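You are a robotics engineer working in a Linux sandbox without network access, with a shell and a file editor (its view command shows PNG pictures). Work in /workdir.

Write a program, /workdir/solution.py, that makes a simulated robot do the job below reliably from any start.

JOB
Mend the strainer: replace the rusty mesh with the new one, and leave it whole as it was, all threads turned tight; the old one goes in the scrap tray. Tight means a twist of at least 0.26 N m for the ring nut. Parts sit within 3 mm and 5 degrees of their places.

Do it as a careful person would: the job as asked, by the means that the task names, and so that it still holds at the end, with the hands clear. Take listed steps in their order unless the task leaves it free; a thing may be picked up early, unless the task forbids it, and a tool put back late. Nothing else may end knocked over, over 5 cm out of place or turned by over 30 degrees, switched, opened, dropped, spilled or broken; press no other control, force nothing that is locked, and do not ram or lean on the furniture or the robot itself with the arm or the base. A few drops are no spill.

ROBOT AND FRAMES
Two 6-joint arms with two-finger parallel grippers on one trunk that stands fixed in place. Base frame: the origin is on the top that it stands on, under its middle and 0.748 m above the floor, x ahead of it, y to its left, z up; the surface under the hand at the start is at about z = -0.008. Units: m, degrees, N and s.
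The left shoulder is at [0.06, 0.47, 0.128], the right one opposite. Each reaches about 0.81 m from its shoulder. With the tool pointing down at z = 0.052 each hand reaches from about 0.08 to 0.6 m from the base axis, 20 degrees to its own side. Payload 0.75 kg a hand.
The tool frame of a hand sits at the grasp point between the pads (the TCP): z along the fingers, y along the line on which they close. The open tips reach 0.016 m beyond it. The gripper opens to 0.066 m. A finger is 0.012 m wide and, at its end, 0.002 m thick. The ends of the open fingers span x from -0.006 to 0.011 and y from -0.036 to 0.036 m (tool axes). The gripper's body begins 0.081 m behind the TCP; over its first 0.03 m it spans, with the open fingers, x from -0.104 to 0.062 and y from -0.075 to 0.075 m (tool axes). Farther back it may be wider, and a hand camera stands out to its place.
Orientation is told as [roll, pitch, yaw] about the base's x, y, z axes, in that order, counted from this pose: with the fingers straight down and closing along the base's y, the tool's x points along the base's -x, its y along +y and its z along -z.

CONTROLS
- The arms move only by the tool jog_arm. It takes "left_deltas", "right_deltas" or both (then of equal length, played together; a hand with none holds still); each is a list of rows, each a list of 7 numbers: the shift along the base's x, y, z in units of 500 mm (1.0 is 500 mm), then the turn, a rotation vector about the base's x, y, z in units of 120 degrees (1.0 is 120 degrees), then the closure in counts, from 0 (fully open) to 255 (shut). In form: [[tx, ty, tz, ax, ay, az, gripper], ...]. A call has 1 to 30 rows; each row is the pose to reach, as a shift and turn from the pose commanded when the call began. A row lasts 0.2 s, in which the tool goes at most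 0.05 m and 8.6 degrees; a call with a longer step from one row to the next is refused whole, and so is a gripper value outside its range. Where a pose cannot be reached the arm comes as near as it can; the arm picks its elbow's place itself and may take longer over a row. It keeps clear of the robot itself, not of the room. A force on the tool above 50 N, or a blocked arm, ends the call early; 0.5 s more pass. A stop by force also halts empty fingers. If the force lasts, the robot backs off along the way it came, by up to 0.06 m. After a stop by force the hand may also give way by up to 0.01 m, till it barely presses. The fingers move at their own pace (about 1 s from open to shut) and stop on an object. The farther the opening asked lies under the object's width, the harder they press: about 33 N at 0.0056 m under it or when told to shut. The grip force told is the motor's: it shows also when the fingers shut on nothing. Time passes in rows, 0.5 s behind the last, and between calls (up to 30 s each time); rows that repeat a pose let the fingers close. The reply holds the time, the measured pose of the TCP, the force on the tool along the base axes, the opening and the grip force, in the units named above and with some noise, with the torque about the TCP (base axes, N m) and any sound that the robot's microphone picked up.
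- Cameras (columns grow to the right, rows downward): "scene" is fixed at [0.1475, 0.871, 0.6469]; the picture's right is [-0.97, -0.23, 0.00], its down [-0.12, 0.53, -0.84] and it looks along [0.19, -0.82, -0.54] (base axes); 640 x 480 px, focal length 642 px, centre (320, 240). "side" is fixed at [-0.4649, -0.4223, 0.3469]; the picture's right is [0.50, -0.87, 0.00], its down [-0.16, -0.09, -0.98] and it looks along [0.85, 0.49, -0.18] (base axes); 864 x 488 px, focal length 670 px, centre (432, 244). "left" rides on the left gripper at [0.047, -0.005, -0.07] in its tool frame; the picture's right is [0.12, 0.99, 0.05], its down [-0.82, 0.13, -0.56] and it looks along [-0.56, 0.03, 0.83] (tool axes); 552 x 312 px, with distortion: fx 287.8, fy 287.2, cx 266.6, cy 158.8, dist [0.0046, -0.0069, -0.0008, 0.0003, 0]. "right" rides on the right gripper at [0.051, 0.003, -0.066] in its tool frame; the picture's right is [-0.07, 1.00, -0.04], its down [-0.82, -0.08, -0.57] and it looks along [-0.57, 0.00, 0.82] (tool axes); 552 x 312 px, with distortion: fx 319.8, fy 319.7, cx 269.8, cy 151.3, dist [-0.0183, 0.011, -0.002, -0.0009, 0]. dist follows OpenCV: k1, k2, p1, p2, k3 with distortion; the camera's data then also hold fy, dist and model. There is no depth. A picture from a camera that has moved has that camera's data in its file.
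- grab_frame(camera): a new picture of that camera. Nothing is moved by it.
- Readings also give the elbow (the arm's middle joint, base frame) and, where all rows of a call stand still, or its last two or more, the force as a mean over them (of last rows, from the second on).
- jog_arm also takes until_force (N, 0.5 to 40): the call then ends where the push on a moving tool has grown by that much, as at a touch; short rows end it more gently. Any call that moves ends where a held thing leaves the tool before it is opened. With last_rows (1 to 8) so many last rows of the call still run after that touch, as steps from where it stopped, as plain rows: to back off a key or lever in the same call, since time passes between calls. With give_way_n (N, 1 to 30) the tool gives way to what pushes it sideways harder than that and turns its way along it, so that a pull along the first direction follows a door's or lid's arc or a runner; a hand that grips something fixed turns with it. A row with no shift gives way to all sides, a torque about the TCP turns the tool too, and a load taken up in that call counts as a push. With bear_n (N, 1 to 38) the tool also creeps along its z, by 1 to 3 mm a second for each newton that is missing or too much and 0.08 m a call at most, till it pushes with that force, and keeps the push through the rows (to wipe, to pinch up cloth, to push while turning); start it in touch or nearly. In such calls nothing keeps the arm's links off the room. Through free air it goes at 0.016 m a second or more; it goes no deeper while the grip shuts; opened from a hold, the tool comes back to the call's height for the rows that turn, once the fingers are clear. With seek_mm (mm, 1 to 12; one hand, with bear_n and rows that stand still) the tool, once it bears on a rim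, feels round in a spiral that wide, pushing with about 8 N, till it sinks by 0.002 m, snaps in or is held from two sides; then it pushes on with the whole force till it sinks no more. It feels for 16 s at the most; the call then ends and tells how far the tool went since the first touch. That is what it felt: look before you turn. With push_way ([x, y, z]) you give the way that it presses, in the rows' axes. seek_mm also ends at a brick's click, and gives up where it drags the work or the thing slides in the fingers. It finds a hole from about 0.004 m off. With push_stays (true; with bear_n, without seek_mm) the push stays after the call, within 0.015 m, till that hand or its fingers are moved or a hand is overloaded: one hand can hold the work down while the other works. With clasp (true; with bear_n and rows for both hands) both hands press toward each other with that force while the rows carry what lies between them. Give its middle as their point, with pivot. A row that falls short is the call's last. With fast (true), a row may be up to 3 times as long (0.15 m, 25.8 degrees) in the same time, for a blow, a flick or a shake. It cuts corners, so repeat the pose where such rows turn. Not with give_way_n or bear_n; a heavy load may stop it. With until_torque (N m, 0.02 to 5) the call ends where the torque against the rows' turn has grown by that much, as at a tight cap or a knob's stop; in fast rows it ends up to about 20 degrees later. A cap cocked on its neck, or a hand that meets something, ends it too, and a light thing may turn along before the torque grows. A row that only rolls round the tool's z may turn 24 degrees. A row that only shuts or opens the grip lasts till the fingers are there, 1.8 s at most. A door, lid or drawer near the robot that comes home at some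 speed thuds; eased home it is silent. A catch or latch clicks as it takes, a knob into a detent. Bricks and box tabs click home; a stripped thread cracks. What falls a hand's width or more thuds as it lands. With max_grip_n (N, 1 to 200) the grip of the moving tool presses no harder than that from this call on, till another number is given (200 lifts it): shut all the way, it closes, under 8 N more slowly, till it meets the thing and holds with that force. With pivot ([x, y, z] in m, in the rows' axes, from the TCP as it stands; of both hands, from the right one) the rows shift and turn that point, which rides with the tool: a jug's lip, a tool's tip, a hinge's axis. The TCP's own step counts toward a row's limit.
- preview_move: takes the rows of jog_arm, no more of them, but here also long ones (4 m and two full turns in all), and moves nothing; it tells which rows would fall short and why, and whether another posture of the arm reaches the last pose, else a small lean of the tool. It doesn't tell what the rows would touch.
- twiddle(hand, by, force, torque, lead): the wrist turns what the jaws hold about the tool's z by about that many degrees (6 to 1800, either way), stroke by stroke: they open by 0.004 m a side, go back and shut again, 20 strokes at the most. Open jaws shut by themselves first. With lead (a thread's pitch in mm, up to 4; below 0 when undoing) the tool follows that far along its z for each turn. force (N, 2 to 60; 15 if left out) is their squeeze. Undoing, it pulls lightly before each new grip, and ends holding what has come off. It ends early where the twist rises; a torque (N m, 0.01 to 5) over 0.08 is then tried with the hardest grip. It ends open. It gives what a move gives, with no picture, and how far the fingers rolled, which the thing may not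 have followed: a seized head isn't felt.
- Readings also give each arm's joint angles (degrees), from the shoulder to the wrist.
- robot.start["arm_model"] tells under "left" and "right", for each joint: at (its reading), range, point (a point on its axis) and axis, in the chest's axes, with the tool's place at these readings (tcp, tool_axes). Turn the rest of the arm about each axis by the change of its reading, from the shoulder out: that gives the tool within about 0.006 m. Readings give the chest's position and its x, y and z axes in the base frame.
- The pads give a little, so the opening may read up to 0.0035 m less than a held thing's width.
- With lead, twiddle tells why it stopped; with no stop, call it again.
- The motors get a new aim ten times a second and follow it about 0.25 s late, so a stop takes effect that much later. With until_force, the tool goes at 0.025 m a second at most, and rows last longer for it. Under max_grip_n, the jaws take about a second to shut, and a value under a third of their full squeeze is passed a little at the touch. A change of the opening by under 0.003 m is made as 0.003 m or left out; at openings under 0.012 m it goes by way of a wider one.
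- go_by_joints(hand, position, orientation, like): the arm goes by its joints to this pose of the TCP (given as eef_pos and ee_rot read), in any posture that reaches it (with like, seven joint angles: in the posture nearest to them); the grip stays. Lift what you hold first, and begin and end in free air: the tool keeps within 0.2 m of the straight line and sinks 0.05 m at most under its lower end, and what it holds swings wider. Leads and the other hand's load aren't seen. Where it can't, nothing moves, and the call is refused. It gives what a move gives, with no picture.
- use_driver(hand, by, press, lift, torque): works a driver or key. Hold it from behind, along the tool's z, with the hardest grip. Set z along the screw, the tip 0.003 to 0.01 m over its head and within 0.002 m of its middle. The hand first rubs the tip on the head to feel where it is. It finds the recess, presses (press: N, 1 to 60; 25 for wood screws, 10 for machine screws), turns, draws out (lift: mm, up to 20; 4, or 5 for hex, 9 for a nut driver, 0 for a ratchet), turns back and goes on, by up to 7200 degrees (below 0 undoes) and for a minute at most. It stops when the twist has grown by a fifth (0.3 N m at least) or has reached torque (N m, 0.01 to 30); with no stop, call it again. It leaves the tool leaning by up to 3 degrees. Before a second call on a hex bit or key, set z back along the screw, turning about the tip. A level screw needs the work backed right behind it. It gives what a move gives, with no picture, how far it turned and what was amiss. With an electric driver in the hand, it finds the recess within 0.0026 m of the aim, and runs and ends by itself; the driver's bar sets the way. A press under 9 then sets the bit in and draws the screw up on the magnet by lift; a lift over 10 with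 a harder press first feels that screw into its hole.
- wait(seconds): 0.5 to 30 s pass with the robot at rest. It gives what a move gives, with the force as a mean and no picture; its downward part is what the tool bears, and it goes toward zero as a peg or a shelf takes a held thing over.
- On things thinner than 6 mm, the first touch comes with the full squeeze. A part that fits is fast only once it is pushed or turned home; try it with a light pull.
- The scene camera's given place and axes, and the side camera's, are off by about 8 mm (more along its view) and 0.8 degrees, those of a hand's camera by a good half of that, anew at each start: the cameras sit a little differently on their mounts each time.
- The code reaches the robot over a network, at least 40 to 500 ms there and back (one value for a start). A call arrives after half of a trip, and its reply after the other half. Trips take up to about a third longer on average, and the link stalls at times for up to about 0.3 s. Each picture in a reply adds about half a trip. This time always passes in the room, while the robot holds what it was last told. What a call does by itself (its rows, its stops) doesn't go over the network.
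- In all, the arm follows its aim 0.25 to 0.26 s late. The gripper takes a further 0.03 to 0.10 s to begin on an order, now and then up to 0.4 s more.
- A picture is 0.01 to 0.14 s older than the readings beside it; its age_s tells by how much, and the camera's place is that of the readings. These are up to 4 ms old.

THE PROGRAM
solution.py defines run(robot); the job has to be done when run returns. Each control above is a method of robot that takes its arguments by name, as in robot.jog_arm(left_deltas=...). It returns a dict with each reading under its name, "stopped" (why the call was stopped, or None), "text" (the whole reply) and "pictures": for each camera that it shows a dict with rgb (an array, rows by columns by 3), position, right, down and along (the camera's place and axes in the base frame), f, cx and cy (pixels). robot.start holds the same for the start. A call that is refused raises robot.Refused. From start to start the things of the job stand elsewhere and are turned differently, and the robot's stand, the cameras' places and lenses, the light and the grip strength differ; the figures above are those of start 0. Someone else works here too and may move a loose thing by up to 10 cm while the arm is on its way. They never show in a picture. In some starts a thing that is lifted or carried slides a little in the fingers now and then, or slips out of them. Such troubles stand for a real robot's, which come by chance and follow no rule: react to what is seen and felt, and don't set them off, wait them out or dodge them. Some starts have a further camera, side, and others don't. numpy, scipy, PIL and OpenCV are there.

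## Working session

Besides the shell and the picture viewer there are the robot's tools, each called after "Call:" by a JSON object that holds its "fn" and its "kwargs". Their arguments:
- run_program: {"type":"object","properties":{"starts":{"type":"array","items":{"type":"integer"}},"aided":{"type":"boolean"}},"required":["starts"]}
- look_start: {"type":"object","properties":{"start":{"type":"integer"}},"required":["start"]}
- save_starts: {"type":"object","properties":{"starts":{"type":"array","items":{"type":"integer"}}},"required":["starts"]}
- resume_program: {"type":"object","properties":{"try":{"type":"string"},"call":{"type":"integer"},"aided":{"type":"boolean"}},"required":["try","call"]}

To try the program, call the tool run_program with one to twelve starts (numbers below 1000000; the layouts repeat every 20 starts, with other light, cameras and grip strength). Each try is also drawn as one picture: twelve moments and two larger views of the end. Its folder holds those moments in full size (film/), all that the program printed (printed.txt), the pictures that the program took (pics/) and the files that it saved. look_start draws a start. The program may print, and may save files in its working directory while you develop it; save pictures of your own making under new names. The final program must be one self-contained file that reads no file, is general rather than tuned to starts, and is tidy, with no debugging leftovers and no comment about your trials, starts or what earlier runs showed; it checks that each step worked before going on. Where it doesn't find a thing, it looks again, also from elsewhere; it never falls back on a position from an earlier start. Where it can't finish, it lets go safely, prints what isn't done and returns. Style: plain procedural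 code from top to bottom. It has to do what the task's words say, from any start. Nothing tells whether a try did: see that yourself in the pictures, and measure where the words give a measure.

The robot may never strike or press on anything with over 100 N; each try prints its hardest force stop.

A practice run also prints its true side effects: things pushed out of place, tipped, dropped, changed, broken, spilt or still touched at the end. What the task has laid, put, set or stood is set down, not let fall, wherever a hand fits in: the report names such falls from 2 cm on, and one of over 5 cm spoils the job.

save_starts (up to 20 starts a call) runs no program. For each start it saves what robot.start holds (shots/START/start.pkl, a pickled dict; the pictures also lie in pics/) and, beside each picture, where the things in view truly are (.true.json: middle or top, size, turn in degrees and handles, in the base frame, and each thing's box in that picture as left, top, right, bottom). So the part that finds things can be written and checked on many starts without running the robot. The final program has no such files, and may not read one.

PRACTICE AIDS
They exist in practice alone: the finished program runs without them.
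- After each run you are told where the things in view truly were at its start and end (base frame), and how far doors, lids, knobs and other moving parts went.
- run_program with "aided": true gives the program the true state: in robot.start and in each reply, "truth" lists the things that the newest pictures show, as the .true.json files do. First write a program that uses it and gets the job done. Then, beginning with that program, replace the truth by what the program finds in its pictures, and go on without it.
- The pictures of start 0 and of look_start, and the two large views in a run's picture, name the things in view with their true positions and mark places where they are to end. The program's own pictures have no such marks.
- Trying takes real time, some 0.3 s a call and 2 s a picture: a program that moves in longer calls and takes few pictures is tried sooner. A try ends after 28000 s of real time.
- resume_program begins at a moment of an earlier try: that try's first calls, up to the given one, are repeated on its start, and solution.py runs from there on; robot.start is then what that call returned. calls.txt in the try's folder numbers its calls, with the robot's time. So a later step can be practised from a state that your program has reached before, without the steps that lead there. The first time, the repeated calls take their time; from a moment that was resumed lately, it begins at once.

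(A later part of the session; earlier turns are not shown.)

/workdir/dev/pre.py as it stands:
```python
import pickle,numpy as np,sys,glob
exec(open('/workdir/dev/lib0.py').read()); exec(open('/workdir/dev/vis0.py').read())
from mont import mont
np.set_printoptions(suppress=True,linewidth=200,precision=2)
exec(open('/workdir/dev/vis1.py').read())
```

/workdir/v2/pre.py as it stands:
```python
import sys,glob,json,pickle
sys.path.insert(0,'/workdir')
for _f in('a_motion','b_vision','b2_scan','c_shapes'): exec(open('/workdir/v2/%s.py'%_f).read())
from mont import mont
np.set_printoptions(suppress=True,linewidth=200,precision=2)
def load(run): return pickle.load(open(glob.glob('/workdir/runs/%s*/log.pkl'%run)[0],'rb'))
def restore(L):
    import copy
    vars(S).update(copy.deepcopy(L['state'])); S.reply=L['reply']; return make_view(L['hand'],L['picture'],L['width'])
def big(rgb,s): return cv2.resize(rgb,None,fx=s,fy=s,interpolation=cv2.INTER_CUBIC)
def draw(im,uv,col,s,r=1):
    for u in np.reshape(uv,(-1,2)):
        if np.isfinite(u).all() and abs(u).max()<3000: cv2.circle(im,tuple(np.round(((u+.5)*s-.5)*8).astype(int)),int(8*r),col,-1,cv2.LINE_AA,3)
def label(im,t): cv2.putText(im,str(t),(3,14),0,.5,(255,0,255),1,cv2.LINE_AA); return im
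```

Call:
{"fn": "run_program", "kwargs": {"starts": [2,9,13,32,17,19,0,1,3,4], "aided": true}}

```text
start 2: the program ran to its end; ended at 833 s after 685 calls; force stops 0; side effects: none; picture: runs/033_start2/film.png
truly, at the start (base frame, m): new mesh middle [0.145, 0.042, 0.03], turned 1.0 degrees; swirl plug middle [0.199, -0.047, 0.106], turned -109.0 degrees; strainer bowl middle [0.199, -0.047, 0.1], turned -109.0 degrees; ring nut middle [0.199, -0.047, 0.059], turned -109.0 degrees; drain knob middle [0.199, -0.047, 0.143], turned -109.0 degrees; rusty mesh middle [0.199, -0.047, 0.076], turned -109.0 degrees; scrap top [0.24, -0.184, 0.006], turned 173.0 degrees; scrap tray middle [0.24, -0.184, 0.013], turned 173.0 degrees; strainer head middle [0.199, -0.047, 0.032], turned -109.0 degrees; strainer board middle [0.263, -0.032, -0.002], turned -100.0 degrees; teal t-shirt middle [0.516, -0.253, 0.026], its own corners (two of the hem, then the upper outer ends) [[0.595, -0.262, -0.004], [0.522, -0.258, -0.004], [0.484, -0.148, -0.005], [0.556, -0.338, -0.005]], the middle of its top edge [0.437, -0.216, -0.001], 20% lying open; strainer leaflet middle [0.582, 0.11, 0.127], turned -103.0 degrees; folded teal t-shirt middle [0.43, -0.526, 0.029], turned 81.0 degrees; folded teal t-shirt middle [0.43, -0.52, 0.008], turned 79.0 degrees
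truly, at the end (base frame, m): new mesh middle [0.19, -0.057, 0.076], turned -121.0 degrees; swirl plug middle [0.19, -0.058, 0.106], turned -105.0 degrees; strainer bowl middle [0.19, -0.059, 0.1], turned -104.0 degrees; ring nut middle [0.19, -0.058, 0.058], turned -131.0 degrees; drain knob middle [0.19, -0.059, 0.143], turned -104.0 degrees; rusty mesh middle [0.231, -0.188, 0.034], turned 84.0 degrees; scrap top [0.24, -0.186, 0.006], turned 173.0 degrees; scrap tray middle [0.24, -0.186, 0.013], turned 173.0 degrees; strainer head middle [0.19, -0.058, 0.032], turned -105.0 degrees; folded teal t-shirt middle [0.43, -0.526, 0.029], turned 81.0 degrees; folded teal t-shirt middle [0.43, -0.52, 0.008], turned 79.0 degrees; strainer board middle [0.263, -0.033, -0.002], turned -100.0 degrees; teal t-shirt middle [0.516, -0.253, 0.026], its own corners (two of the hem, then the upper outer ends) [[0.595, -0.262, -0.004], [0.522, -0.258, -0.004], [0.484, -0.148, -0.005], [0.556, -0.338, -0.005]], the middle of its top edge [0.437, -0.216, -0.001], 20% lying open; linen tray middle [0.431, -0.523, 0.0], turned 80.0 degrees
 steps 11 t 832.6 L 106 M 579

start 9: the program ran to its end; ended at 1006 s after 763 calls; force stops 0; side effects: none; picture: runs/033_start9/film.png
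truly, at the start (base frame, m): new mesh middle [0.042, -0.104, 0.01], turned 78.0 degrees; swirl plug middle [0.21, 0.035, 0.11], turned -97.0 degrees; strainer bowl middle [0.21, 0.035, 0.103], turned -97.0 degrees; ring nut middle [0.21, 0.035, 0.062], turned -97.0 degrees; drain knob middle [0.21, 0.035, 0.147], turned -97.0 degrees; rusty mesh middle [0.21, 0.035, 0.079], turned -97.0 degrees; scrap top [0.235, -0.152, 0.01], turned 161.0 degrees; strainer head middle [0.21, 0.035, 0.036], turned -97.0 degrees; scrap tray middle [0.235, -0.152, 0.017], turned 161.0 degrees; strainer board middle [0.265, 0.021, 0.002], turned -103.0 degrees; teal t-shirt middle [0.505, -0.213, 0.03], its own corners (two of the hem, then the upper outer ends) [[0.583, -0.227, -0.001], [0.511, -0.218, -0.001], [0.479, -0.106, -0.001], [0.541, -0.301, -0.001]], the middle of its top edge [0.428, -0.172, 0.003], 20% lying open; strainer leaflet middle [0.582, 0.117, 0.13], turned -99.0 degrees; folded teal t-shirt middle [0.405, -0.482, 0.033], turned 78.0 degrees; folded teal t-shirt middle [0.405, -0.476, 0.012], turned 76.0 degrees; linen tray middle [0.406, -0.479, 0.004], turned 77.0 degrees
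truly, at the end (base frame, m): new mesh middle [0.204, 0.048, 0.079], turned -14.0 degrees; swirl plug middle [0.204, 0.048, 0.11], turned -100.0 degrees; strainer bowl middle [0.204, 0.048, 0.103], turned -97.0 degrees; ring nut middle [0.205, 0.048, 0.062], turned -128.0 degrees; drain knob middle [0.204, 0.048, 0.147], turned -97.0 degrees; rusty mesh middle [0.217, -0.149, 0.037], turned 148.0 degrees; scrap top [0.235, -0.15, 0.01], turned 161.0 degrees; scrap tray middle [0.235, -0.15, 0.017], turned 161.0 degrees; folded teal t-shirt middle [0.405, -0.482, 0.033], turned 78.0 degrees; folded teal t-shirt middle [0.405, -0.476, 0.012], turned 76.0 degrees; linen tray middle [0.406, -0.479, 0.004], turned 77.0 degrees; strainer head middle [0.205, 0.048, 0.036], turned -97.0 degrees; teal t-shirt middle [0.505, -0.213, 0.03], its own corners (two of the hem, then the upper outer ends) [[0.583, -0.227, -0.001], [0.511, -0.218, -0.001], [0.479, -0.106, -0.001], [0.541, -0.301, -0.001]], the middle of its top edge [0.428, -0.172, 0.003], 20% lying open; strainer board middle [0.264, 0.022, 0.002], turned -103.0 degrees
 steps 11 t 1006.1 L 137 M 626

start 13: the program ran to its end; ended at 1340 s after 936 calls; force stops 0; side effects: none; picture: runs/033_start13/film.png
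truly, at the start (base frame, m): new mesh middle [0.098, 0.081, 0.031], turned 114.0 degrees; swirl plug middle [0.163, 0.027, 0.107], turned -101.0 degrees; strainer bowl middle [0.163, 0.027, 0.101], turned -101.0 degrees; ring nut middle [0.163, 0.027, 0.06], turned -101.0 degrees; drain knob middle [0.163, 0.027, 0.144], turned -101.0 degrees; rusty mesh middle [0.163, 0.027, 0.077], turned -101.0 degrees; scrap top [0.198, -0.122, 0.007], turned -160.0 degrees; teal t-shirt middle [0.478, -0.202, 0.027], its own corners (two of the hem, then the upper outer ends) [[0.556, -0.213, -0.003], [0.484, -0.206, -0.004], [0.449, -0.095, -0.004], [0.516, -0.288, -0.004]], the middle of its top edge [0.4, -0.162, 0.0], 20% lying open; scrap tray middle [0.198, -0.122, 0.014], turned -160.0 degrees; strainer leaflet middle [0.55, 0.176, 0.128], turned -102.0 degrees; strainer board middle [0.232, 0.026, -0.001], turned -101.0 degrees; strainer head middle [0.163, 0.027, 0.033], turned -101.0 degrees; folded teal t-shirt middle [0.385, -0.472, 0.03], turned 79.0 degrees; folded teal t-shirt middle [0.385, -0.467, 0.009], turned 78.0 degrees; linen tray middle [0.386, -0.469, 0.001], turned 79.0 degrees
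truly, at the end (base frame, m): new mesh middle [0.158, 0.034, 0.077], turned 108.0 degrees; swirl plug middle [0.158, 0.034, 0.107], turned -101.0 degrees; strainer bowl middle [0.158, 0.034, 0.101], turned -102.0 degrees; ring nut middle [0.159, 0.034, 0.059], turned -127.0 degrees; drain knob middle [0.158, 0.034, 0.144], turned -102.0 degrees; rusty mesh middle [0.188, -0.118, 0.035], turned 159.0 degrees; scrap top [0.198, -0.123, 0.007], turned -160.0 degrees; folded teal t-shirt middle [0.385, -0.472, 0.03], turned 79.0 degrees; folded teal t-shirt middle [0.385, -0.467, 0.009], turned 78.0 degrees; scrap tray middle [0.198, -0.123, 0.014], turned -160.0 degrees; linen tray middle [0.386, -0.469, 0.001], turned 79.0 degrees; teal t-shirt middle [0.478, -0.202, 0.027], its own corners (two of the hem, then the upper outer ends) [[0.556, -0.213, -0.003], [0.484, -0.206, -0.004], [0.449, -0.095, -0.004], [0.516, -0.288, -0.004]], the middle of its top edge [0.4, -0.162, 0.0], 20% lying open; strainer head middle [0.159, 0.034, 0.033], turned -103.0 degrees; strainer board middle [0.231, 0.026, -0.001], turned -101.0 degrees; strainer leaflet middle [0.55, 0.176, 0.128], turned -102.0 degrees
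Trouble: the bowl does not go in.
Trouble: the bowl does not go in. steps 11 t 1340.1 L 139 M 795

start 32: the program ran to its end; ended at 1159 s after 856 calls; force stops 0; side effects: none; picture: runs/033_start32/film.png
truly, at the start (base frame, m): new mesh middle [0.002, -0.092, 0.009], turned -99.0 degrees; swirl plug middle [0.158, 0.03, 0.109], turned -101.0 degrees; strainer bowl middle [0.158, 0.03, 0.103], turned -101.0 degrees; ring nut middle [0.158, 0.03, 0.062], turned -101.0 degrees; drain knob middle [0.158, 0.03, 0.146], turned -101.0 degrees; rusty mesh middle [0.158, 0.03, 0.079], turned -101.0 degrees; scrap top [0.233, -0.163, 0.009], turned 79.0 degrees; scrap tray middle [0.233, -0.163, 0.016], turned 79.0 degrees; strainer leaflet middle [0.553, 0.122, 0.13], turned -101.0 degrees; teal t-shirt middle [0.471, -0.208, 0.029], its own corners (two of the hem, then the upper outer ends) [[0.549, -0.218, -0.001], [0.477, -0.213, -0.002], [0.441, -0.102, -0.002], [0.51, -0.294, -0.002]], the middle of its top edge [0.392, -0.169, 0.002], 20% lying open; strainer board middle [0.222, 0.017, 0.001], turned -101.0 degrees; strainer head middle [0.158, 0.03, 0.035], turned -101.0 degrees; folded teal t-shirt middle [0.381, -0.48, 0.032], turned 80.0 degrees; folded teal t-shirt middle [0.381, -0.474, 0.011], turned 78.0 degrees; linen tray middle [0.382, -0.477, 0.003], turned 79.0 degrees
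truly, at the end (base frame, m): new mesh middle [0.158, 0.044, 0.079], turned 46.0 degrees; swirl plug middle [0.158, 0.044, 0.109], turned -119.0 degrees; strainer bowl middle [0.158, 0.045, 0.103], turned -102.0 degrees; ring nut middle [0.158, 0.044, 0.061], turned -116.0 degrees; drain knob middle [0.158, 0.045, 0.146], turned -102.0 degrees; rusty mesh middle [0.231, -0.156, 0.037], turned 153.0 degrees; scrap top [0.233, -0.161, 0.009], turned 79.0 degrees; scrap tray middle [0.233, -0.161, 0.016], turned 79.0 degrees; folded teal t-shirt middle [0.381, -0.48, 0.032], turned 80.0 degrees; folded teal t-shirt middle [0.381, -0.474, 0.011], turned 78.0 degrees; linen tray middle [0.382, -0.477, 0.003], turned 79.0 degrees; teal t-shirt middle [0.471, -0.208, 0.029], its own corners (two of the hem, then the upper outer ends) [[0.549, -0.218, -0.001], [0.477, -0.213, -0.002], [0.441, -0.102, -0.002], [0.51, -0.294, -0.002]], the middle of its top edge [0.392, -0.169, 0.002], 20% lying open; strainer head middle [0.158, 0.044, 0.035], turned -101.0 degrees; strainer board middle [0.222, 0.019, 0.001], turned -101.0 degrees; strainer leaflet middle [0.553, 0.122, 0.13], turned -101.0 degrees
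 steps 11 t 1158.7 L 144 M 712

start 17: the program ran to its end; ended at 1076 s after 832 calls; force stops 0; side effects: none; picture: runs/033_start17/film.png
truly, at the start (base frame, m): new mesh middle [0.17, -0.206, 0.026], turned -156.0 degrees; swirl plug middle [0.215, 0.012, 0.103], turned -84.0 degrees; strainer bowl middle [0.215, 0.012, 0.096], turned -84.0 degrees; ring nut middle [0.215, 0.012, 0.055], turned -84.0 degrees; drain knob middle [0.215, 0.012, 0.14], turned -84.0 degrees; rusty mesh middle [0.215, 0.012, 0.072], turned -84.0 degrees; scrap top [0.334, -0.156, 0.003], turned 81.0 degrees; strainer head middle [0.215, 0.012, 0.029], turned -84.0 degrees; scrap tray middle [0.334, -0.156, 0.01], turned 81.0 degrees; strainer board middle [0.274, 0.001, -0.005], turned -90.0 degrees; teal t-shirt middle [0.562, -0.173, 0.023], its own corners (two of the hem, then the upper outer ends) [[0.641, -0.168, -0.008], [0.569, -0.176, -0.008], [0.512, -0.074, -0.008], [0.617, -0.249, -0.008]], the middle of its top edge [0.478, -0.15, -0.004], 20% lying open; strainer leaflet middle [0.547, 0.223, 0.123], turned -93.0 degrees; folded teal t-shirt middle [0.526, -0.456, 0.026], turned 91.0 degrees; folded teal t-shirt middle [0.524, -0.451, 0.005], turned 89.0 degrees
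truly, at the end (base frame, m): new mesh middle [0.216, 0.025, 0.072], turned 141.0 degrees; swirl plug middle [0.216, 0.024, 0.103], turned -85.0 degrees; strainer bowl middle [0.216, 0.024, 0.096], turned -72.0 degrees; ring nut middle [0.216, 0.025, 0.055], turned -102.0 degrees; drain knob middle [0.216, 0.024, 0.14], turned -71.0 degrees; rusty mesh middle [0.335, -0.158, 0.03], turned 138.0 degrees; scrap top [0.334, -0.154, 0.003], turned 81.0 degrees; scrap tray middle [0.334, -0.154, 0.01], turned 81.0 degrees; strainer head middle [0.216, 0.025, 0.029], turned -82.0 degrees; strainer leaflet middle [0.547, 0.223, 0.123], turned -93.0 degrees; folded teal t-shirt middle [0.526, -0.456, 0.026], turned 91.0 degrees; strainer board middle [0.275, 0.004, -0.005], turned -90.0 degrees; folded teal t-shirt middle [0.524, -0.451, 0.005], turned 89.0 degrees; linen tray middle [0.526, -0.453, -0.003], turned 90.0 degrees; teal t-shirt middle [0.562, -0.173, 0.023], its own corners (two of the hem, then the upper outer ends) [[0.641, -0.168, -0.008], [0.569, -0.176, -0.008], [0.512, -0.074, -0.008], [0.617, -0.249, -0.008]], the middle of its top edge [0.478, -0.15, -0.004], 20% lying open
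 steps 11 t 1075.7 L 123 M 709

start 19: the program ran to its end; ended at 822 s after 666 calls; force stops 0; side effects: none; picture: runs/033_start19/film.png
truly, at the start (base frame, m): new mesh middle [0.203, -0.164, 0.027], turned -163.0 degrees; swirl plug middle [0.264, -0.016, 0.103], turned -88.0 degrees; strainer bowl middle [0.264, -0.016, 0.097], turned -88.0 degrees; ring nut middle [0.264, -0.016, 0.056], turned -88.0 degrees; drain knob middle [0.264, -0.016, 0.141], turned -88.0 degrees; rusty mesh middle [0.264, -0.016, 0.073], turned -88.0 degrees; scrap top [0.35, -0.191, 0.003], turned -114.0 degrees; strainer head middle [0.264, -0.016, 0.029], turned -88.0 degrees; scrap tray middle [0.35, -0.191, 0.01], turned -114.0 degrees; strainer board middle [0.313, -0.029, -0.005], turned -96.0 degrees; teal t-shirt middle [0.581, -0.232, 0.023], its own corners (two of the hem, then the upper outer ends) [[0.66, -0.236, -0.007], [0.587, -0.237, -0.007], [0.542, -0.129, -0.008], [0.627, -0.315, -0.008]], the middle of its top edge [0.499, -0.201, -0.004], 20% lying open; folded teal t-shirt middle [0.514, -0.511, 0.027], turned 85.0 degrees; strainer leaflet middle [0.624, 0.149, 0.124], turned -92.0 degrees; folded teal t-shirt middle [0.513, -0.505, 0.005], turned 83.0 degrees; linen tray middle [0.515, -0.508, -0.003], turned 84.0 degrees
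truly, at the end (base frame, m): new mesh middle [0.261, -0.026, 0.073], turned 130.0 degrees; swirl plug middle [0.262, -0.026, 0.103], turned -94.0 degrees; strainer bowl middle [0.262, -0.025, 0.097], turned -90.0 degrees; ring nut middle [0.262, -0.026, 0.055], turned -116.0 degrees; drain knob middle [0.262, -0.025, 0.141], turned -90.0 degrees; rusty mesh middle [0.354, -0.2, 0.031], turned 136.0 degrees; scrap top [0.35, -0.192, 0.003], turned -114.0 degrees; scrap tray middle [0.35, -0.192, 0.01], turned -114.0 degrees; strainer head middle [0.262, -0.026, 0.029], turned -93.0 degrees; strainer board middle [0.313, -0.03, -0.005], turned -96.0 degrees; folded teal t-shirt middle [0.514, -0.511, 0.027], turned 85.0 degrees; folded teal t-shirt middle [0.513, -0.505, 0.005], turned 83.0 degrees; linen tray middle [0.515, -0.508, -0.003], turned 84.0 degrees; teal t-shirt middle [0.581, -0.232, 0.023], its own corners (two of the hem, then the upper outer ends) [[0.66, -0.236, -0.007], [0.587, -0.237, -0.007], [0.542, -0.129, -0.008], [0.627, -0.315, -0.008]], the middle of its top edge [0.499, -0.201, -0.004], 20% lying open
 steps 11 t 821.9 L 106 M 560

start 0: the program ran to its end; ended at 910 s after 654 calls; force stops 0; side effects: none; picture: runs/033_start0/film.png
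truly, at the start (base frame, m): new mesh middle [0.179, -0.057, 0.028], turned 170.0 degrees; swirl plug middle [0.251, 0.028, 0.104], turned -91.0 degrees; strainer bowl middle [0.251, 0.028, 0.098], turned -91.0 degrees; ring nut middle [0.251, 0.028, 0.057], turned -91.0 degrees; drain knob middle [0.251, 0.028, 0.142], turned -91.0 degrees; rusty mesh middle [0.251, 0.028, 0.074], turned -91.0 degrees; scrap top [0.351, -0.157, 0.004], turned 83.0 degrees; strainer head middle [0.251, 0.028, 0.03], turned -91.0 degrees; strainer board middle [0.312, 0.033, -0.004], turned -95.0 degrees; scrap tray middle [0.351, -0.157, 0.011], turned 83.0 degrees; teal t-shirt middle [0.581, -0.168, 0.024], its own corners (two of the hem, then the upper outer ends) [[0.66, -0.171, -0.006], [0.587, -0.172, -0.006], [0.541, -0.065, -0.007], [0.628, -0.249, -0.007]], the middle of its top edge [0.499, -0.137, -0.003], 20% lying open; strainer leaflet middle [0.627, 0.222, 0.125], turned -100.0 degrees
truly, at the end (base frame, m): new mesh middle [0.25, 0.029, 0.074], turned 104.0 degrees; swirl plug middle [0.251, 0.029, 0.104], turned -92.0 degrees; strainer bowl middle [0.249, 0.029, 0.098], turned -2.0 degrees; ring nut middle [0.25, 0.03, 0.056], turned -44.0 degrees; drain knob middle [0.249, 0.029, 0.142], turned -2.0 degrees; rusty mesh middle [0.357, -0.153, 0.032], turned 136.0 degrees; scrap top [0.35, -0.157, 0.004], turned 83.0 degrees; scrap tray middle [0.35, -0.157, 0.011], turned 83.0 degrees; strainer head middle [0.25, 0.03, 0.03], turned -92.0 degrees; strainer board middle [0.312, 0.034, -0.004], turned -96.0 degrees; folded teal t-shirt middle [0.517, -0.446, 0.028], turned 85.0 degrees; folded teal t-shirt middle [0.516, -0.441, 0.006], turned 84.0 degrees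; linen tray middle [0.517, -0.443, -0.002], turned 85.0 degrees
 steps 11 t 909.4 L 104 M 550

start 1: the program ran to its end; ended at 984 s after 597 calls; force stops 0; side effects: none; picture: runs/033_start1/film.png
truly, at the start (base frame, m): new mesh middle [0.253, -0.095, 0.035], turned 156.0 degrees; swirl plug middle [0.211, 0.106, 0.112], turned -94.0 degrees; strainer bowl middle [0.211, 0.106, 0.105], turned -94.0 degrees; ring nut middle [0.211, 0.106, 0.064], turned -94.0 degrees; drain knob middle [0.211, 0.106, 0.149], turned -94.0 degrees; rusty mesh middle [0.211, 0.106, 0.081], turned -94.0 degrees; scrap top [0.361, -0.063, 0.012], turned 101.0 degrees; scrap tray middle [0.361, -0.063, 0.019], turned 101.0 degrees; strainer leaflet middle [0.529, 0.331, 0.132], turned -85.0 degrees; strainer head middle [0.211, 0.106, 0.038], turned -94.0 degrees; strainer board middle [0.282, 0.099, 0.004], turned -79.0 degrees; teal t-shirt middle [0.598, -0.015, 0.032], its own corners (two of the hem, then the upper outer ends) [[0.674, 0.005, 0.001], [0.605, -0.017, 0.001], [0.53, 0.072, 0.001], [0.667, -0.08, 0.001]], the middle of its top edge [0.511, -0.009, 0.005], 20% lying open
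truly, at the end (base frame, m): new mesh middle [0.211, 0.119, 0.081], turned -166.0 degrees; swirl plug middle [0.211, 0.118, 0.112], turned -93.0 degrees; strainer bowl middle [0.211, 0.118, 0.105], turned -95.0 degrees; ring nut middle [0.211, 0.119, 0.064], turned -123.0 degrees; drain knob middle [0.211, 0.118, 0.149], turned -95.0 degrees; rusty mesh middle [0.358, -0.06, 0.039], turned 148.0 degrees; scrap top [0.36, -0.062, 0.012], turned 101.0 degrees; strainer head middle [0.211, 0.119, 0.038], turned -94.0 degrees; strainer board middle [0.282, 0.1, 0.004], turned -79.0 degrees; strainer leaflet middle [0.529, 0.331, 0.132], turned -85.0 degrees; scrap tray middle [0.36, -0.062, 0.019], turned 101.0 degrees
 steps 11 t 984.1 L 107 M 490

start 3: the program ran to its end; ended at 821 s after 628 calls; force stops 0; side effects: none; picture: runs/033_start3/film.png
truly, at the start (base frame, m): new mesh middle [0.17, 0.067, 0.029], turned 51.0 degrees; swirl plug middle [0.259, 0.061, 0.105], turned -91.0 degrees; strainer bowl middle [0.259, 0.061, 0.099], turned -91.0 degrees; ring nut middle [0.259, 0.061, 0.057], turned -91.0 degrees; drain knob middle [0.259, 0.061, 0.142], turned -91.0 degrees; rusty mesh middle [0.259, 0.061, 0.075], turned -91.0 degrees; scrap top [0.374, -0.094, 0.005], turned -16.0 degrees; strainer head middle [0.259, 0.061, 0.031], turned -91.0 degrees; scrap tray middle [0.374, -0.094, 0.012], turned -16.0 degrees; strainer board middle [0.316, 0.061, -0.003], turned -85.0 degrees; strainer leaflet middle [0.59, 0.322, 0.126], turned -78.0 degrees; teal t-shirt middle [0.617, -0.088, 0.025], its own corners (two of the hem, then the upper outer ends) [[0.696, -0.076, -0.006], [0.625, -0.091, -0.006], [0.56, 0.006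, -0.006], [0.679, -0.16, -0.006]], the middle of its top edge [0.532, -0.072, -0.002], 20% lying open
truly, at the end (base frame, m): new mesh middle [0.259, 0.076, 0.075], turned 98.0 degrees; swirl plug middle [0.259, 0.075, 0.105], turned -95.0 degrees; strainer bowl middle [0.259, 0.076, 0.099], turned -94.0 degrees; ring nut middle [0.259, 0.075, 0.057], turned -121.0 degrees; drain knob middle [0.259, 0.076, 0.142], turned -94.0 degrees; rusty mesh middle [0.375, -0.091, 0.033], turned 142.0 degrees; scrap top [0.374, -0.092, 0.005], turned -16.0 degrees; strainer head middle [0.259, 0.075, 0.031], turned -95.0 degrees; strainer board middle [0.317, 0.063, -0.003], turned -85.0 degrees; scrap tray middle [0.374, -0.092, 0.012], turned -16.0 degrees; strainer leaflet middle [0.59, 0.322, 0.126], turned -78.0 degrees
 steps 11 t 820.6 L 101 M 527

start 4: the program ran to its end; ended at 934 s after 648 calls; force stops 0; side effects: none; picture: runs/033_start4/film.png
truly, at the start (base frame, m): new mesh middle [0.171, -0.18, 0.028], turned -144.0 degrees; swirl plug middle [0.239, 0.008, 0.104], turned -105.0 degrees; strainer bowl middle [0.239, 0.008, 0.098], turned -105.0 degrees; ring nut middle [0.239, 0.008, 0.057], turned -105.0 degrees; drain knob middle [0.239, 0.008, 0.141], turned -105.0 degrees; rusty mesh middle [0.239, 0.008, 0.074], turned -105.0 degrees; scrap top [0.287, -0.153, 0.004], turned 2.0 degrees; strainer head middle [0.239, 0.008, 0.03], turned -105.0 degrees; scrap tray middle [0.287, -0.153, 0.011], turned 2.0 degrees; strainer board middle [0.302, 0.014, -0.004], turned -96.0 degrees; teal t-shirt middle [0.568, -0.19, 0.024], its own corners (two of the hem, then the upper outer ends) [[0.647, -0.194, -0.006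], [0.575, -0.194, -0.007], [0.53, -0.087, -0.007], [0.614, -0.272, -0.007]], the middle of its top edge [0.487, -0.158, -0.003], 20% lying open; strainer leaflet middle [0.616, 0.18, 0.125], turned -93.0 degrees; folded teal t-shirt middle [0.501, -0.468, 0.027], turned 85.0 degrees; folded teal t-shirt middle [0.5, -0.462, 0.006], turned 83.0 degrees; linen tray middle [0.501, -0.465, -0.002], turned 84.0 degrees
truly, at the end (base frame, m): new mesh middle [0.248, 0.026, 0.074], turned 150.0 degrees; swirl plug middle [0.248, 0.025, 0.104], turned -94.0 degrees; strainer bowl middle [0.247, 0.025, 0.098], turned -61.0 degrees; ring nut middle [0.248, 0.026, 0.056], turned -139.0 degrees; drain knob middle [0.247, 0.025, 0.141], turned -59.0 degrees; rusty mesh middle [0.302, -0.132, 0.032], turned 143.0 degrees; scrap top [0.287, -0.151, 0.004], turned 2.0 degrees; scrap tray middle [0.287, -0.151, 0.011], turned 2.0 degrees; strainer head middle [0.248, 0.026, 0.03], turned -94.0 degrees; folded teal t-shirt middle [0.501, -0.468, 0.027], turned 85.0 degrees; folded teal t-shirt middle [0.5, -0.462, 0.006], turned 83.0 degrees; linen tray middle [0.501, -0.465, -0.002], turned 84.0 degrees; strainer board middle [0.302, 0.016, -0.004], turned -96.0 degrees; teal t-shirt middle [0.568, -0.19, 0.024], its own corners (two of the hem, then the upper outer ends) [[0.647, -0.194, -0.006], [0.575, -0.194, -0.007], [0.53, -0.087, -0.007], [0.614, -0.272, -0.007]], the middle of its top edge [0.487, -0.158, -0.003], 20% lying open
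 steps 11 t 934.2 L 110 M 538
```

```bash
cd /workdir && cat rg.py hd.py st.py | head -80; for s in 2 9 13 32 17 19 0 1 3 4; do echo "== $s"; grep -E "^(tight|gauge|hangs|seat|lift|Trouble|   !!)" runs/033_start$s/out.txt | cut -c1-150; done
```

```text
"""rg.py RUN:START ... : screw strokes"""
exec(open('/workdir/v3/pre.py').read())
for r in sys.argv[1:]:
    M=[m for m in load(r,'moves') if m['by'].startswith('screw')]; tot=0; strokes=[[]]
    for m in M:
        if 'turn_ring' in m['by']: tot+=abs(m['q1'][5]-m['q0'][5]); strokes[-1].append(m)
        elif 'grip_ring' in m['by'] and strokes[-1]: strokes.append([])
    strokes=[s for s in strokes if s]
    if strokes: print(r,'total %.0f'%tot,'strokes',*['%.0f(T%.2f-%.2f F%.0f-%.0f)'%(abs(s[-1]['q1'][5]-s[0]['q0'][5]),min(m['tw'] for m in s),max(m['tw'] for m in s),min(m['F'][2] for m in s),max(m['F'][2] for m in s)) for s in strokes],'\n   end',*['%.0f:%.2f/%.0f'%(m['q1'][5],m['tw'],m['F'][2]) for m in sum(strokes,[])[-14:]])
"""hd.py RUN starts: head's true path"""
exec(open('/workdir/v3/pre.py').read())
for s in sys.argv[2].split(','):
    L=load(sys.argv[1]+':'+s); last=None; print('==',s,end=' ')
    for j,l in enumerate(L):
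        for t in l['truth'] or []:
            if t['name']=='strainer head':
                x=np.array([*np.array(t['centre'][:2])*1000,t['yaw']])
                if last is None: x0=last=x
                if np.abs(x-last).max()>1.2: print('| L%d %s %s'%(j,l['tag'].split('/')[-3][:9] if l['tag'].count('/')>1 else '',','.join('%.0f'%v for v in x-x0)),end=' '); last=x
    print()
exec(open('/workdir/v3/pre.py').read())
import collections
D=collections.defaultdict(list)
for d in sorted(sum([glob.glob('/workdir/runs/%s_*'%r) for r in sys.argv[1].split(',')],[])):
    L=pickle.load(open(d+'/log.pkl','rb'))
    for j,l in enumerate(L):
        best={}
        for f in l['fits']:
            k=(f['by'],'+'.join(f['stack']),l['state']['held'][l['hand']].name if l['state']['held'][l['hand']] else '')
            if k not in best or f['score']>best[k]['score']: best[k]=f
        for k,f in best.items(): D[k].append((f['score'],f['seen'],d.split('/')[-1].replace('_start',':')+'/%d'%j))
for k,v in sorted(D.items()):
    v.sort(); a=np.array([x[:2] for x in v]); print(*k,len(v),'score',' '.join('%.2f'%x for x in np.percentile(a[:,0],[0,5,25,50,100])),'seen',' '.join('%.2f'%x for x in np.percentile(a[:,1],[0,50])),[x[2] for x in v[:2]])
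== 2
lift bowl 10.10 -2.70 0.33 [-0.2  0.2 -0.6] 0.14 [-3.2 -2.9  7.8]
lift plug 11.40 -2.90 0.29374602 [-0.   0.1 -0.3] 0.26556948 [-0.6  5.1  7.4]
hangs 0.48 0.31
seat new mesh [-0.6  0.4 48.7]
gauge new mesh 0.40 0.75 1.22 0.66
seat plug [ 0.6 -2.1 91.5]
gauge plug 0.35 1.00 -1.10 0.65
gauge plug 0.33 1.00 -0.55 1.59
seat bowl [ 0.   0.6 52.7]
gauge bowl 0.43 1.00 -0.46 2.85
tight 0.28 0.04 0.42 2.10 19.90
tight 0.33 0.04 0.40 2.10 25.90
tight 0.41 0.04 0.38 2.10 18.10
tight 0.49 0.04 0.36 2.00 23.00
== 9
lift bowl 10.00 -2.10 0.34 [ 0.1 -0.2  0.1] 0.17 [-1.4 -2.9  5.7]
lift plug 9.80 -2.90 0.33 [-0.1 -0.  -0.2] 0.22 [-2.9 -2.1  6. ]
hangs 0.33680227 0.28
seat new mesh [-0.1  0.4 48.1]
gauge new mesh 0.39 0.75 1.97 0.52
seat plug [ 0.8 -3.9 96.4]
gauge plug 0.33 1.00 0.93 1.98
gauge plug 0.34 1.00 0.50 3.44
gauge plug 0.32 1.00 0.51 3.08
seat bowl [ 1.7 -0.7 49.8]
gauge bowl 0.41 0.83 0.01 0.56
tight 0.28 0.05 0.42 2.50 15.70
tight 0.34 0.05 0.40 2.60 18.00
tight 0.38 0.05 0.38 2.50 21.00
tight 0.46 0.05 0.36 2.10 24.20
== 13
lift bowl 11.50 -2.60 0.33 [ 0.1 -0.5 -0.7] 0.13 [-2.6  5.2 11.9]
lift plug 10.40 -2.70 0.35 [-0.3  0.1  0.2] 0.21 [-3.5 -2.4  6.5]
hangs 0.3761868 0.27
seat new mesh [-0.1  0.5 48.4]
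gauge new mesh 0.39 0.78 1.29 0.23
seat plug [ 0.3 -1.5 93.3]
gauge plug 0.31 1.00 0.26 2.60
gauge plug 0.34 1.00 0.25 3.47
gauge plug 0.35 1.00 0.26 3.83
gauge plug 0.33 1.00 0.30 3.60
Trouble: the bowl does not go in.
Trouble: the bowl does not go in.
seat bowl [-0.  -1.3 49.2]
gauge bowl 0.41 0.83 0.15 0.50
tight 0.32 0.05 0.42 2.80 17.00
tight 0.37 0.05 0.40 2.80 27.70
tight 0.45 0.05 0.38 2.60 22.20
== 32
lift bowl 8.50 -3.00 0.35 [ 0.1 -0.1  0.2] 0.21 [-1.  -2.3  4.4]
lift plug 10.50 -3.90 0.33 [ 0.1  0.4 -0.2] 0.22 [-1.8 -1.3  4.4]
hangs 0.40794307 0.28
seat new mesh [ 0.3 -0.1 48.7]
gauge new mesh 0.41 0.75 1.58 0.30
seat plug [ 0.4 -2.2 93.2]
gauge plug 0.34 1.00 -0.07 2.21
gauge plug 0.34 1.00 0.44 3.45
gauge plug 0.36 1.00 0.34 3.34
gauge plug 0.34 1.00 0.31 3.07
seat bowl [ 1.1 -0.8 51. ]
gauge bowl 0.42 0.75 0.46 1.76
tight 0.27 0.05 0.42 3.60 5.70
tight 0.30 0.05 0.40 3.20 15.20
tight 0.33 0.05 0.38 2.90 15.70
tight 0.29 0.05 0.36 1.70 19.00
tight 0.32 0.05 0.34 0.10 26.40
tight 0.39 0.05 0.32 3.10 14.30
== 17
lift bowl 8.40 -4.00 0.33 [0.1 0.  0.2] 0.20 [-0.9 -2.1  4. ]
lift plug 9.20 -2.50 0.31 [-0.3  0.   0.4] 0.32 [-0.5 -0.1  0.9]
hangs 0.38227838 0.29
seat new mesh [-0.6  0.3 47.9]
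gauge new mesh 0.41 0.83 1.76 0.51
seat plug [ 0.4 -2.1 94. ]
gauge plug 0.33 1.00 0.91 2.24
gauge plug 0.31 1.00 0.41 3.09
seat bowl [ 1.1  0.4 53.3]
gauge bowl 0.40 0.75 -0.04 0.23
tight 0.27 0.05 0.42 1.00 15.70
tight 0.26 0.05 0.40 1.80 16.20
tight 0.30 0.05 0.38 2.70 16.50
tight 0.37 0.05 0.36 2.70 11.40
tight 0.31 0.05 0.34 2.00 18.40
tight 0.41 0.05 0.32 1.80 12.90
== 19
lift bowl 8.80 -3.50 0.34 [-0.2 -0.  -0.1] 0.17 [-1.4 -3.2  6.5]
lift plug 9.20 -0.90 0.32 [ 0.1 -0.1  0.1] 0.21 [-1.7 -2.6  4.9]
hangs 0.34231123 0.29
seat new mesh [ 0.1  0.3 48.4]
gauge new mesh 0.40 0.72 1.80 0.26
seat plug [ 0.7 -2.7 95.8]
gauge plug 0.34 1.00 0.20 1.75
gauge plug 0.34 1.00 0.23 1.96
seat bowl [ 0.2  0.7 49.6]
gauge bowl 0.40 0.67 -0.03 0.74
tight 0.31 0.05 0.42 3.20 20.40
tight 0.35 0.05 0.40 3.20 22.90
tight 0.49 0.05 0.38 3.20 27.90
== 0
lift bowl 9.00 -3.80 0.30 [ 0.3 -0.4  0.2] 0.16 [-1.1  1.8  6.2]
lift plug 9.20 -2.70 0.28 [-0.4 -0.1  0.3] 0.28 [-0.5 -0.1  0.5]
hangs 0.3434121 0.27
seat new mesh [-0.4  0.5 48.4]
gauge new mesh 0.40 0.89 1.04 0.43
seat plug [ 0.3 -1.7 94.2]
gauge plug 0.34 1.00 0.11 0.97
gauge plug 0.32 1.00 0.39 1.59
seat bowl [ 0.6 -0.  49.5]
gauge bowl 0.40 0.67 0.08 0.73
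tight 0.27 0.03 0.42 2.60 16.20
tight 0.33 0.03 0.40 2.60 24.00
tight 0.37 0.03 0.38 1.40 20.60
tight 0.31 0.03 0.36 2.90 12.80
tight 0.44 0.03 0.34 2.90 15.70
== 1
lift bowl 11.10 -2.50 0.32 [-0.   0.2 -0.7] 0.14 [-2.3 -3.3  6.5]
lift plug 11.70 -2.20 0.31 [ 0.2  0.1 -0.1] 0.16 [-3.1 -2.8  8.1]
hangs 0.46884152 0.27
seat new mesh [ 0.   0.3 47.5]
gauge new mesh 0.43 0.94 0.92 0.38
seat plug [ 0.6 -1.6 91.9]
gauge plug 0.36 1.00 1.58 3.64
gauge plug 0.36 1.00 0.36 1.49
seat bowl [ 0.6 -0.5 49.7]
gauge bowl 0.44 1.00 0.13 1.71
tight 0.31 0.05 0.42 1.80 17.70
tight 0.33 0.05 0.40 1.60 20.00
tight 0.35 0.05 0.38 2.70 13.70
tight 0.46 0.05 0.36 2.60 19.20
== 3
lift bowl 9.70 -1.60 0.34 [-0.1 -0.6 -0.3] 0.31 [-0.1 -1.2  1.1]
lift plug 9.60 -2.30 0.32 [ 0.  -0.5  0. ] 0.32 [-0.  -0.5  0.2]
hangs 0.48 0.32
seat new mesh [ 0.9  1.6 48. ]
gauge new mesh 0.39 0.94 0.69 0.65
seat plug [ 2.6 -1.8 93.4]
gauge plug 0.32 1.00 0.53 2.56
gauge plug 0.35 1.00 0.97 2.70
seat bowl [ 0.5 -1.2 49.2]
gauge bowl 0.44 1.00 -0.16 0.39
tight 0.29 0.05 0.42 2.50 20.40
tight 0.36 0.05 0.40 2.50 16.50
tight 0.38 0.05 0.38 2.50 24.50
tight 0.43 0.05 0.36 2.40 30.10
== 4
lift bowl 8.60 -2.80 0.38 [-0.1 -0.4 -0.1] 0.32 [-0.1  0.4  2.2]
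lift plug 9.60 -0.90 0.32 [ 0.3 -0.2 -0.3] 0.22 [-1.7 -1.8  4.4]
hangs 0.38658768 0.29
seat new mesh [-0.9  0.5 48.4]
gauge new mesh 0.42 0.78 1.32 0.61
seat plug [ 0.7 -1.2 92.2]
gauge plug 0.35 1.00 -0.20 3.57
gauge plug 0.32 1.00 0.58 2.08
seat bowl [ 1.4 -1.4 49.6]
gauge bowl 0.44 1.00 -0.06 1.94
tight 0.32 0.05 0.42 2.10 19.70
tight 0.33 0.05 0.40 1.70 20.80
tight 0.39 0.05 0.38 1.30 17.40
tight 0.37 0.05 0.36 2.50 12.90
tight 0.51 0.05 0.34 2.10 18.50
```

```bash
cd /workdir && grep -E "^(gate|#|Trouble)" runs/033_start13/out.txt | cut -c1-150; python3 hd.py 033 2,9,13,32,17,19,0,1,3,4
```

```text
#0 survey t 0.00 L 0 M 0
#1 open_up t 37.80 L 7 M 10
#2 draw_plug t 320.40 L 32 M 163
#3 free_old_mesh t 354.30 L 38 M 180
#4 scrap t 401.60 L 47 M 195
#5 fit_part right new mesh t 435.30 L 51 M 211
gate new mesh [-0.8 -0.3 49.7] 52
#6 fit_part left plug t 500.80 L 63 M 245
gate plug [-0.9  0.9 96.8] 100.50
#7 press_plug t 556.20 L 71 M 279
#8 fit_bowl t 662.20 L 83 M 350
gate bowl [  0.   -0.3 101.7] 98
gate bowl [  3.5  -0.1 101.2] 98
gate bowl [ -1.2  -0.6 101.3] 98
gate bowl [  0.1   2.  101.5] 98
gate bowl [  0.1  -2.3 101.5] 98
gate bowl [ 3.2  0.6 99.9] 98
gate bowl [ -1.   -2.7 101.4] 98
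gate bowl [ -0.9   1.5 101.6] 98
gate bowl [  1.9  -1.7 101.3] 98
Trouble: the bowl does not go in.
gate bowl [  0.2  -0.2 100.9] 98
gate bowl [  2.2  -0.1 101.2] 98
gate bowl [ -1.8   0.4 101.4] 98
gate bowl [  1.1   1.8 101. ] 98
gate bowl [ -0.1  -1.9 101.2] 98
gate bowl [  2.8   1.2 101. ] 98
gate bowl [ -1.7  -0.9 101.2] 98
gate bowl [ -1.4   1.3 101. ] 98
gate bowl [  1.5  -1.4 101.1] 98
Trouble: the bowl does not go in.
gate bowl [  2.2  -0.4 101.1] 98
gate bowl [ 2.2  0.5 94.8] 98
gate bowl [-0.1  1.  51.7] 54
#9 screw t 1101.10 L 126 M 646
#10 clear_hands t 1331.30 L 139 M 793
== 2 | L14 unscrew -2,-1,1 | L20 unscrew -5,-3,3 | L63  -4,-5,3 | L100 screw -5,-7,3 | L104 screw -7,-9,4 
== 9 | L44 unscrew -1,2,0 | L52 open_up -2,4,1 | L129 screw -2,6,1 | L131 screw -3,9,1 | L135 screw -5,12,0 
== 13 | L14 unscrew 0,2,1 | L20 unscrew 0,4,2 | L82 press_plu 1,2,2 | L133 screw -2,2,0 | L135 screw -3,5,-1 
== 32 | L43 unscrew 1,2,2 | L110 press_plu 2,0,3 | L123 fit_bowl 1,2,1 | L132 screw 2,4,2 | L136 screw 1,8,2 | L138 screw 1,10,1 | L140 screw 0,12,1 
== 17 | L16 unscrew 2,3,3 | L24 open_up 2,5,3 | L88 fit_bowl 2,3,3 | L96 screw 2,5,2 | L100 screw 2,7,3 | L104 screw 2,9,3 | L114 screw 1,11,2 
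== 19 | L22 unscrew -2,-2,2 | L90 fit_bowl -1,-5,2 | L99 screw -1,-7,1 | L102 screw -2,-8,-3 
== 0 
== 1 | L16 unscrew 1,3,2 | L18 unscrew 2,4,4 | L20 unscrew 1,6,2 | L100 screw 0,9,0 | L104 screw 0,12,0 
== 3 | L14 unscrew 1,2,2 | L16 unscrew 0,4,1 | L20 unscrew 0,6,1 | L63  1,8,1 | L97 screw 1,10,-1 | L99 screw 0,12,-3 
== 4 | L16 unscrew 4,6,5 | L18 unscrew 4,8,6 | L20 unscrew 6,10,8 | L100 screw 8,11,10 | L102 screw 8,13,10 | L106 screw 9,15,11 | L108 screw 9,17,11 
```

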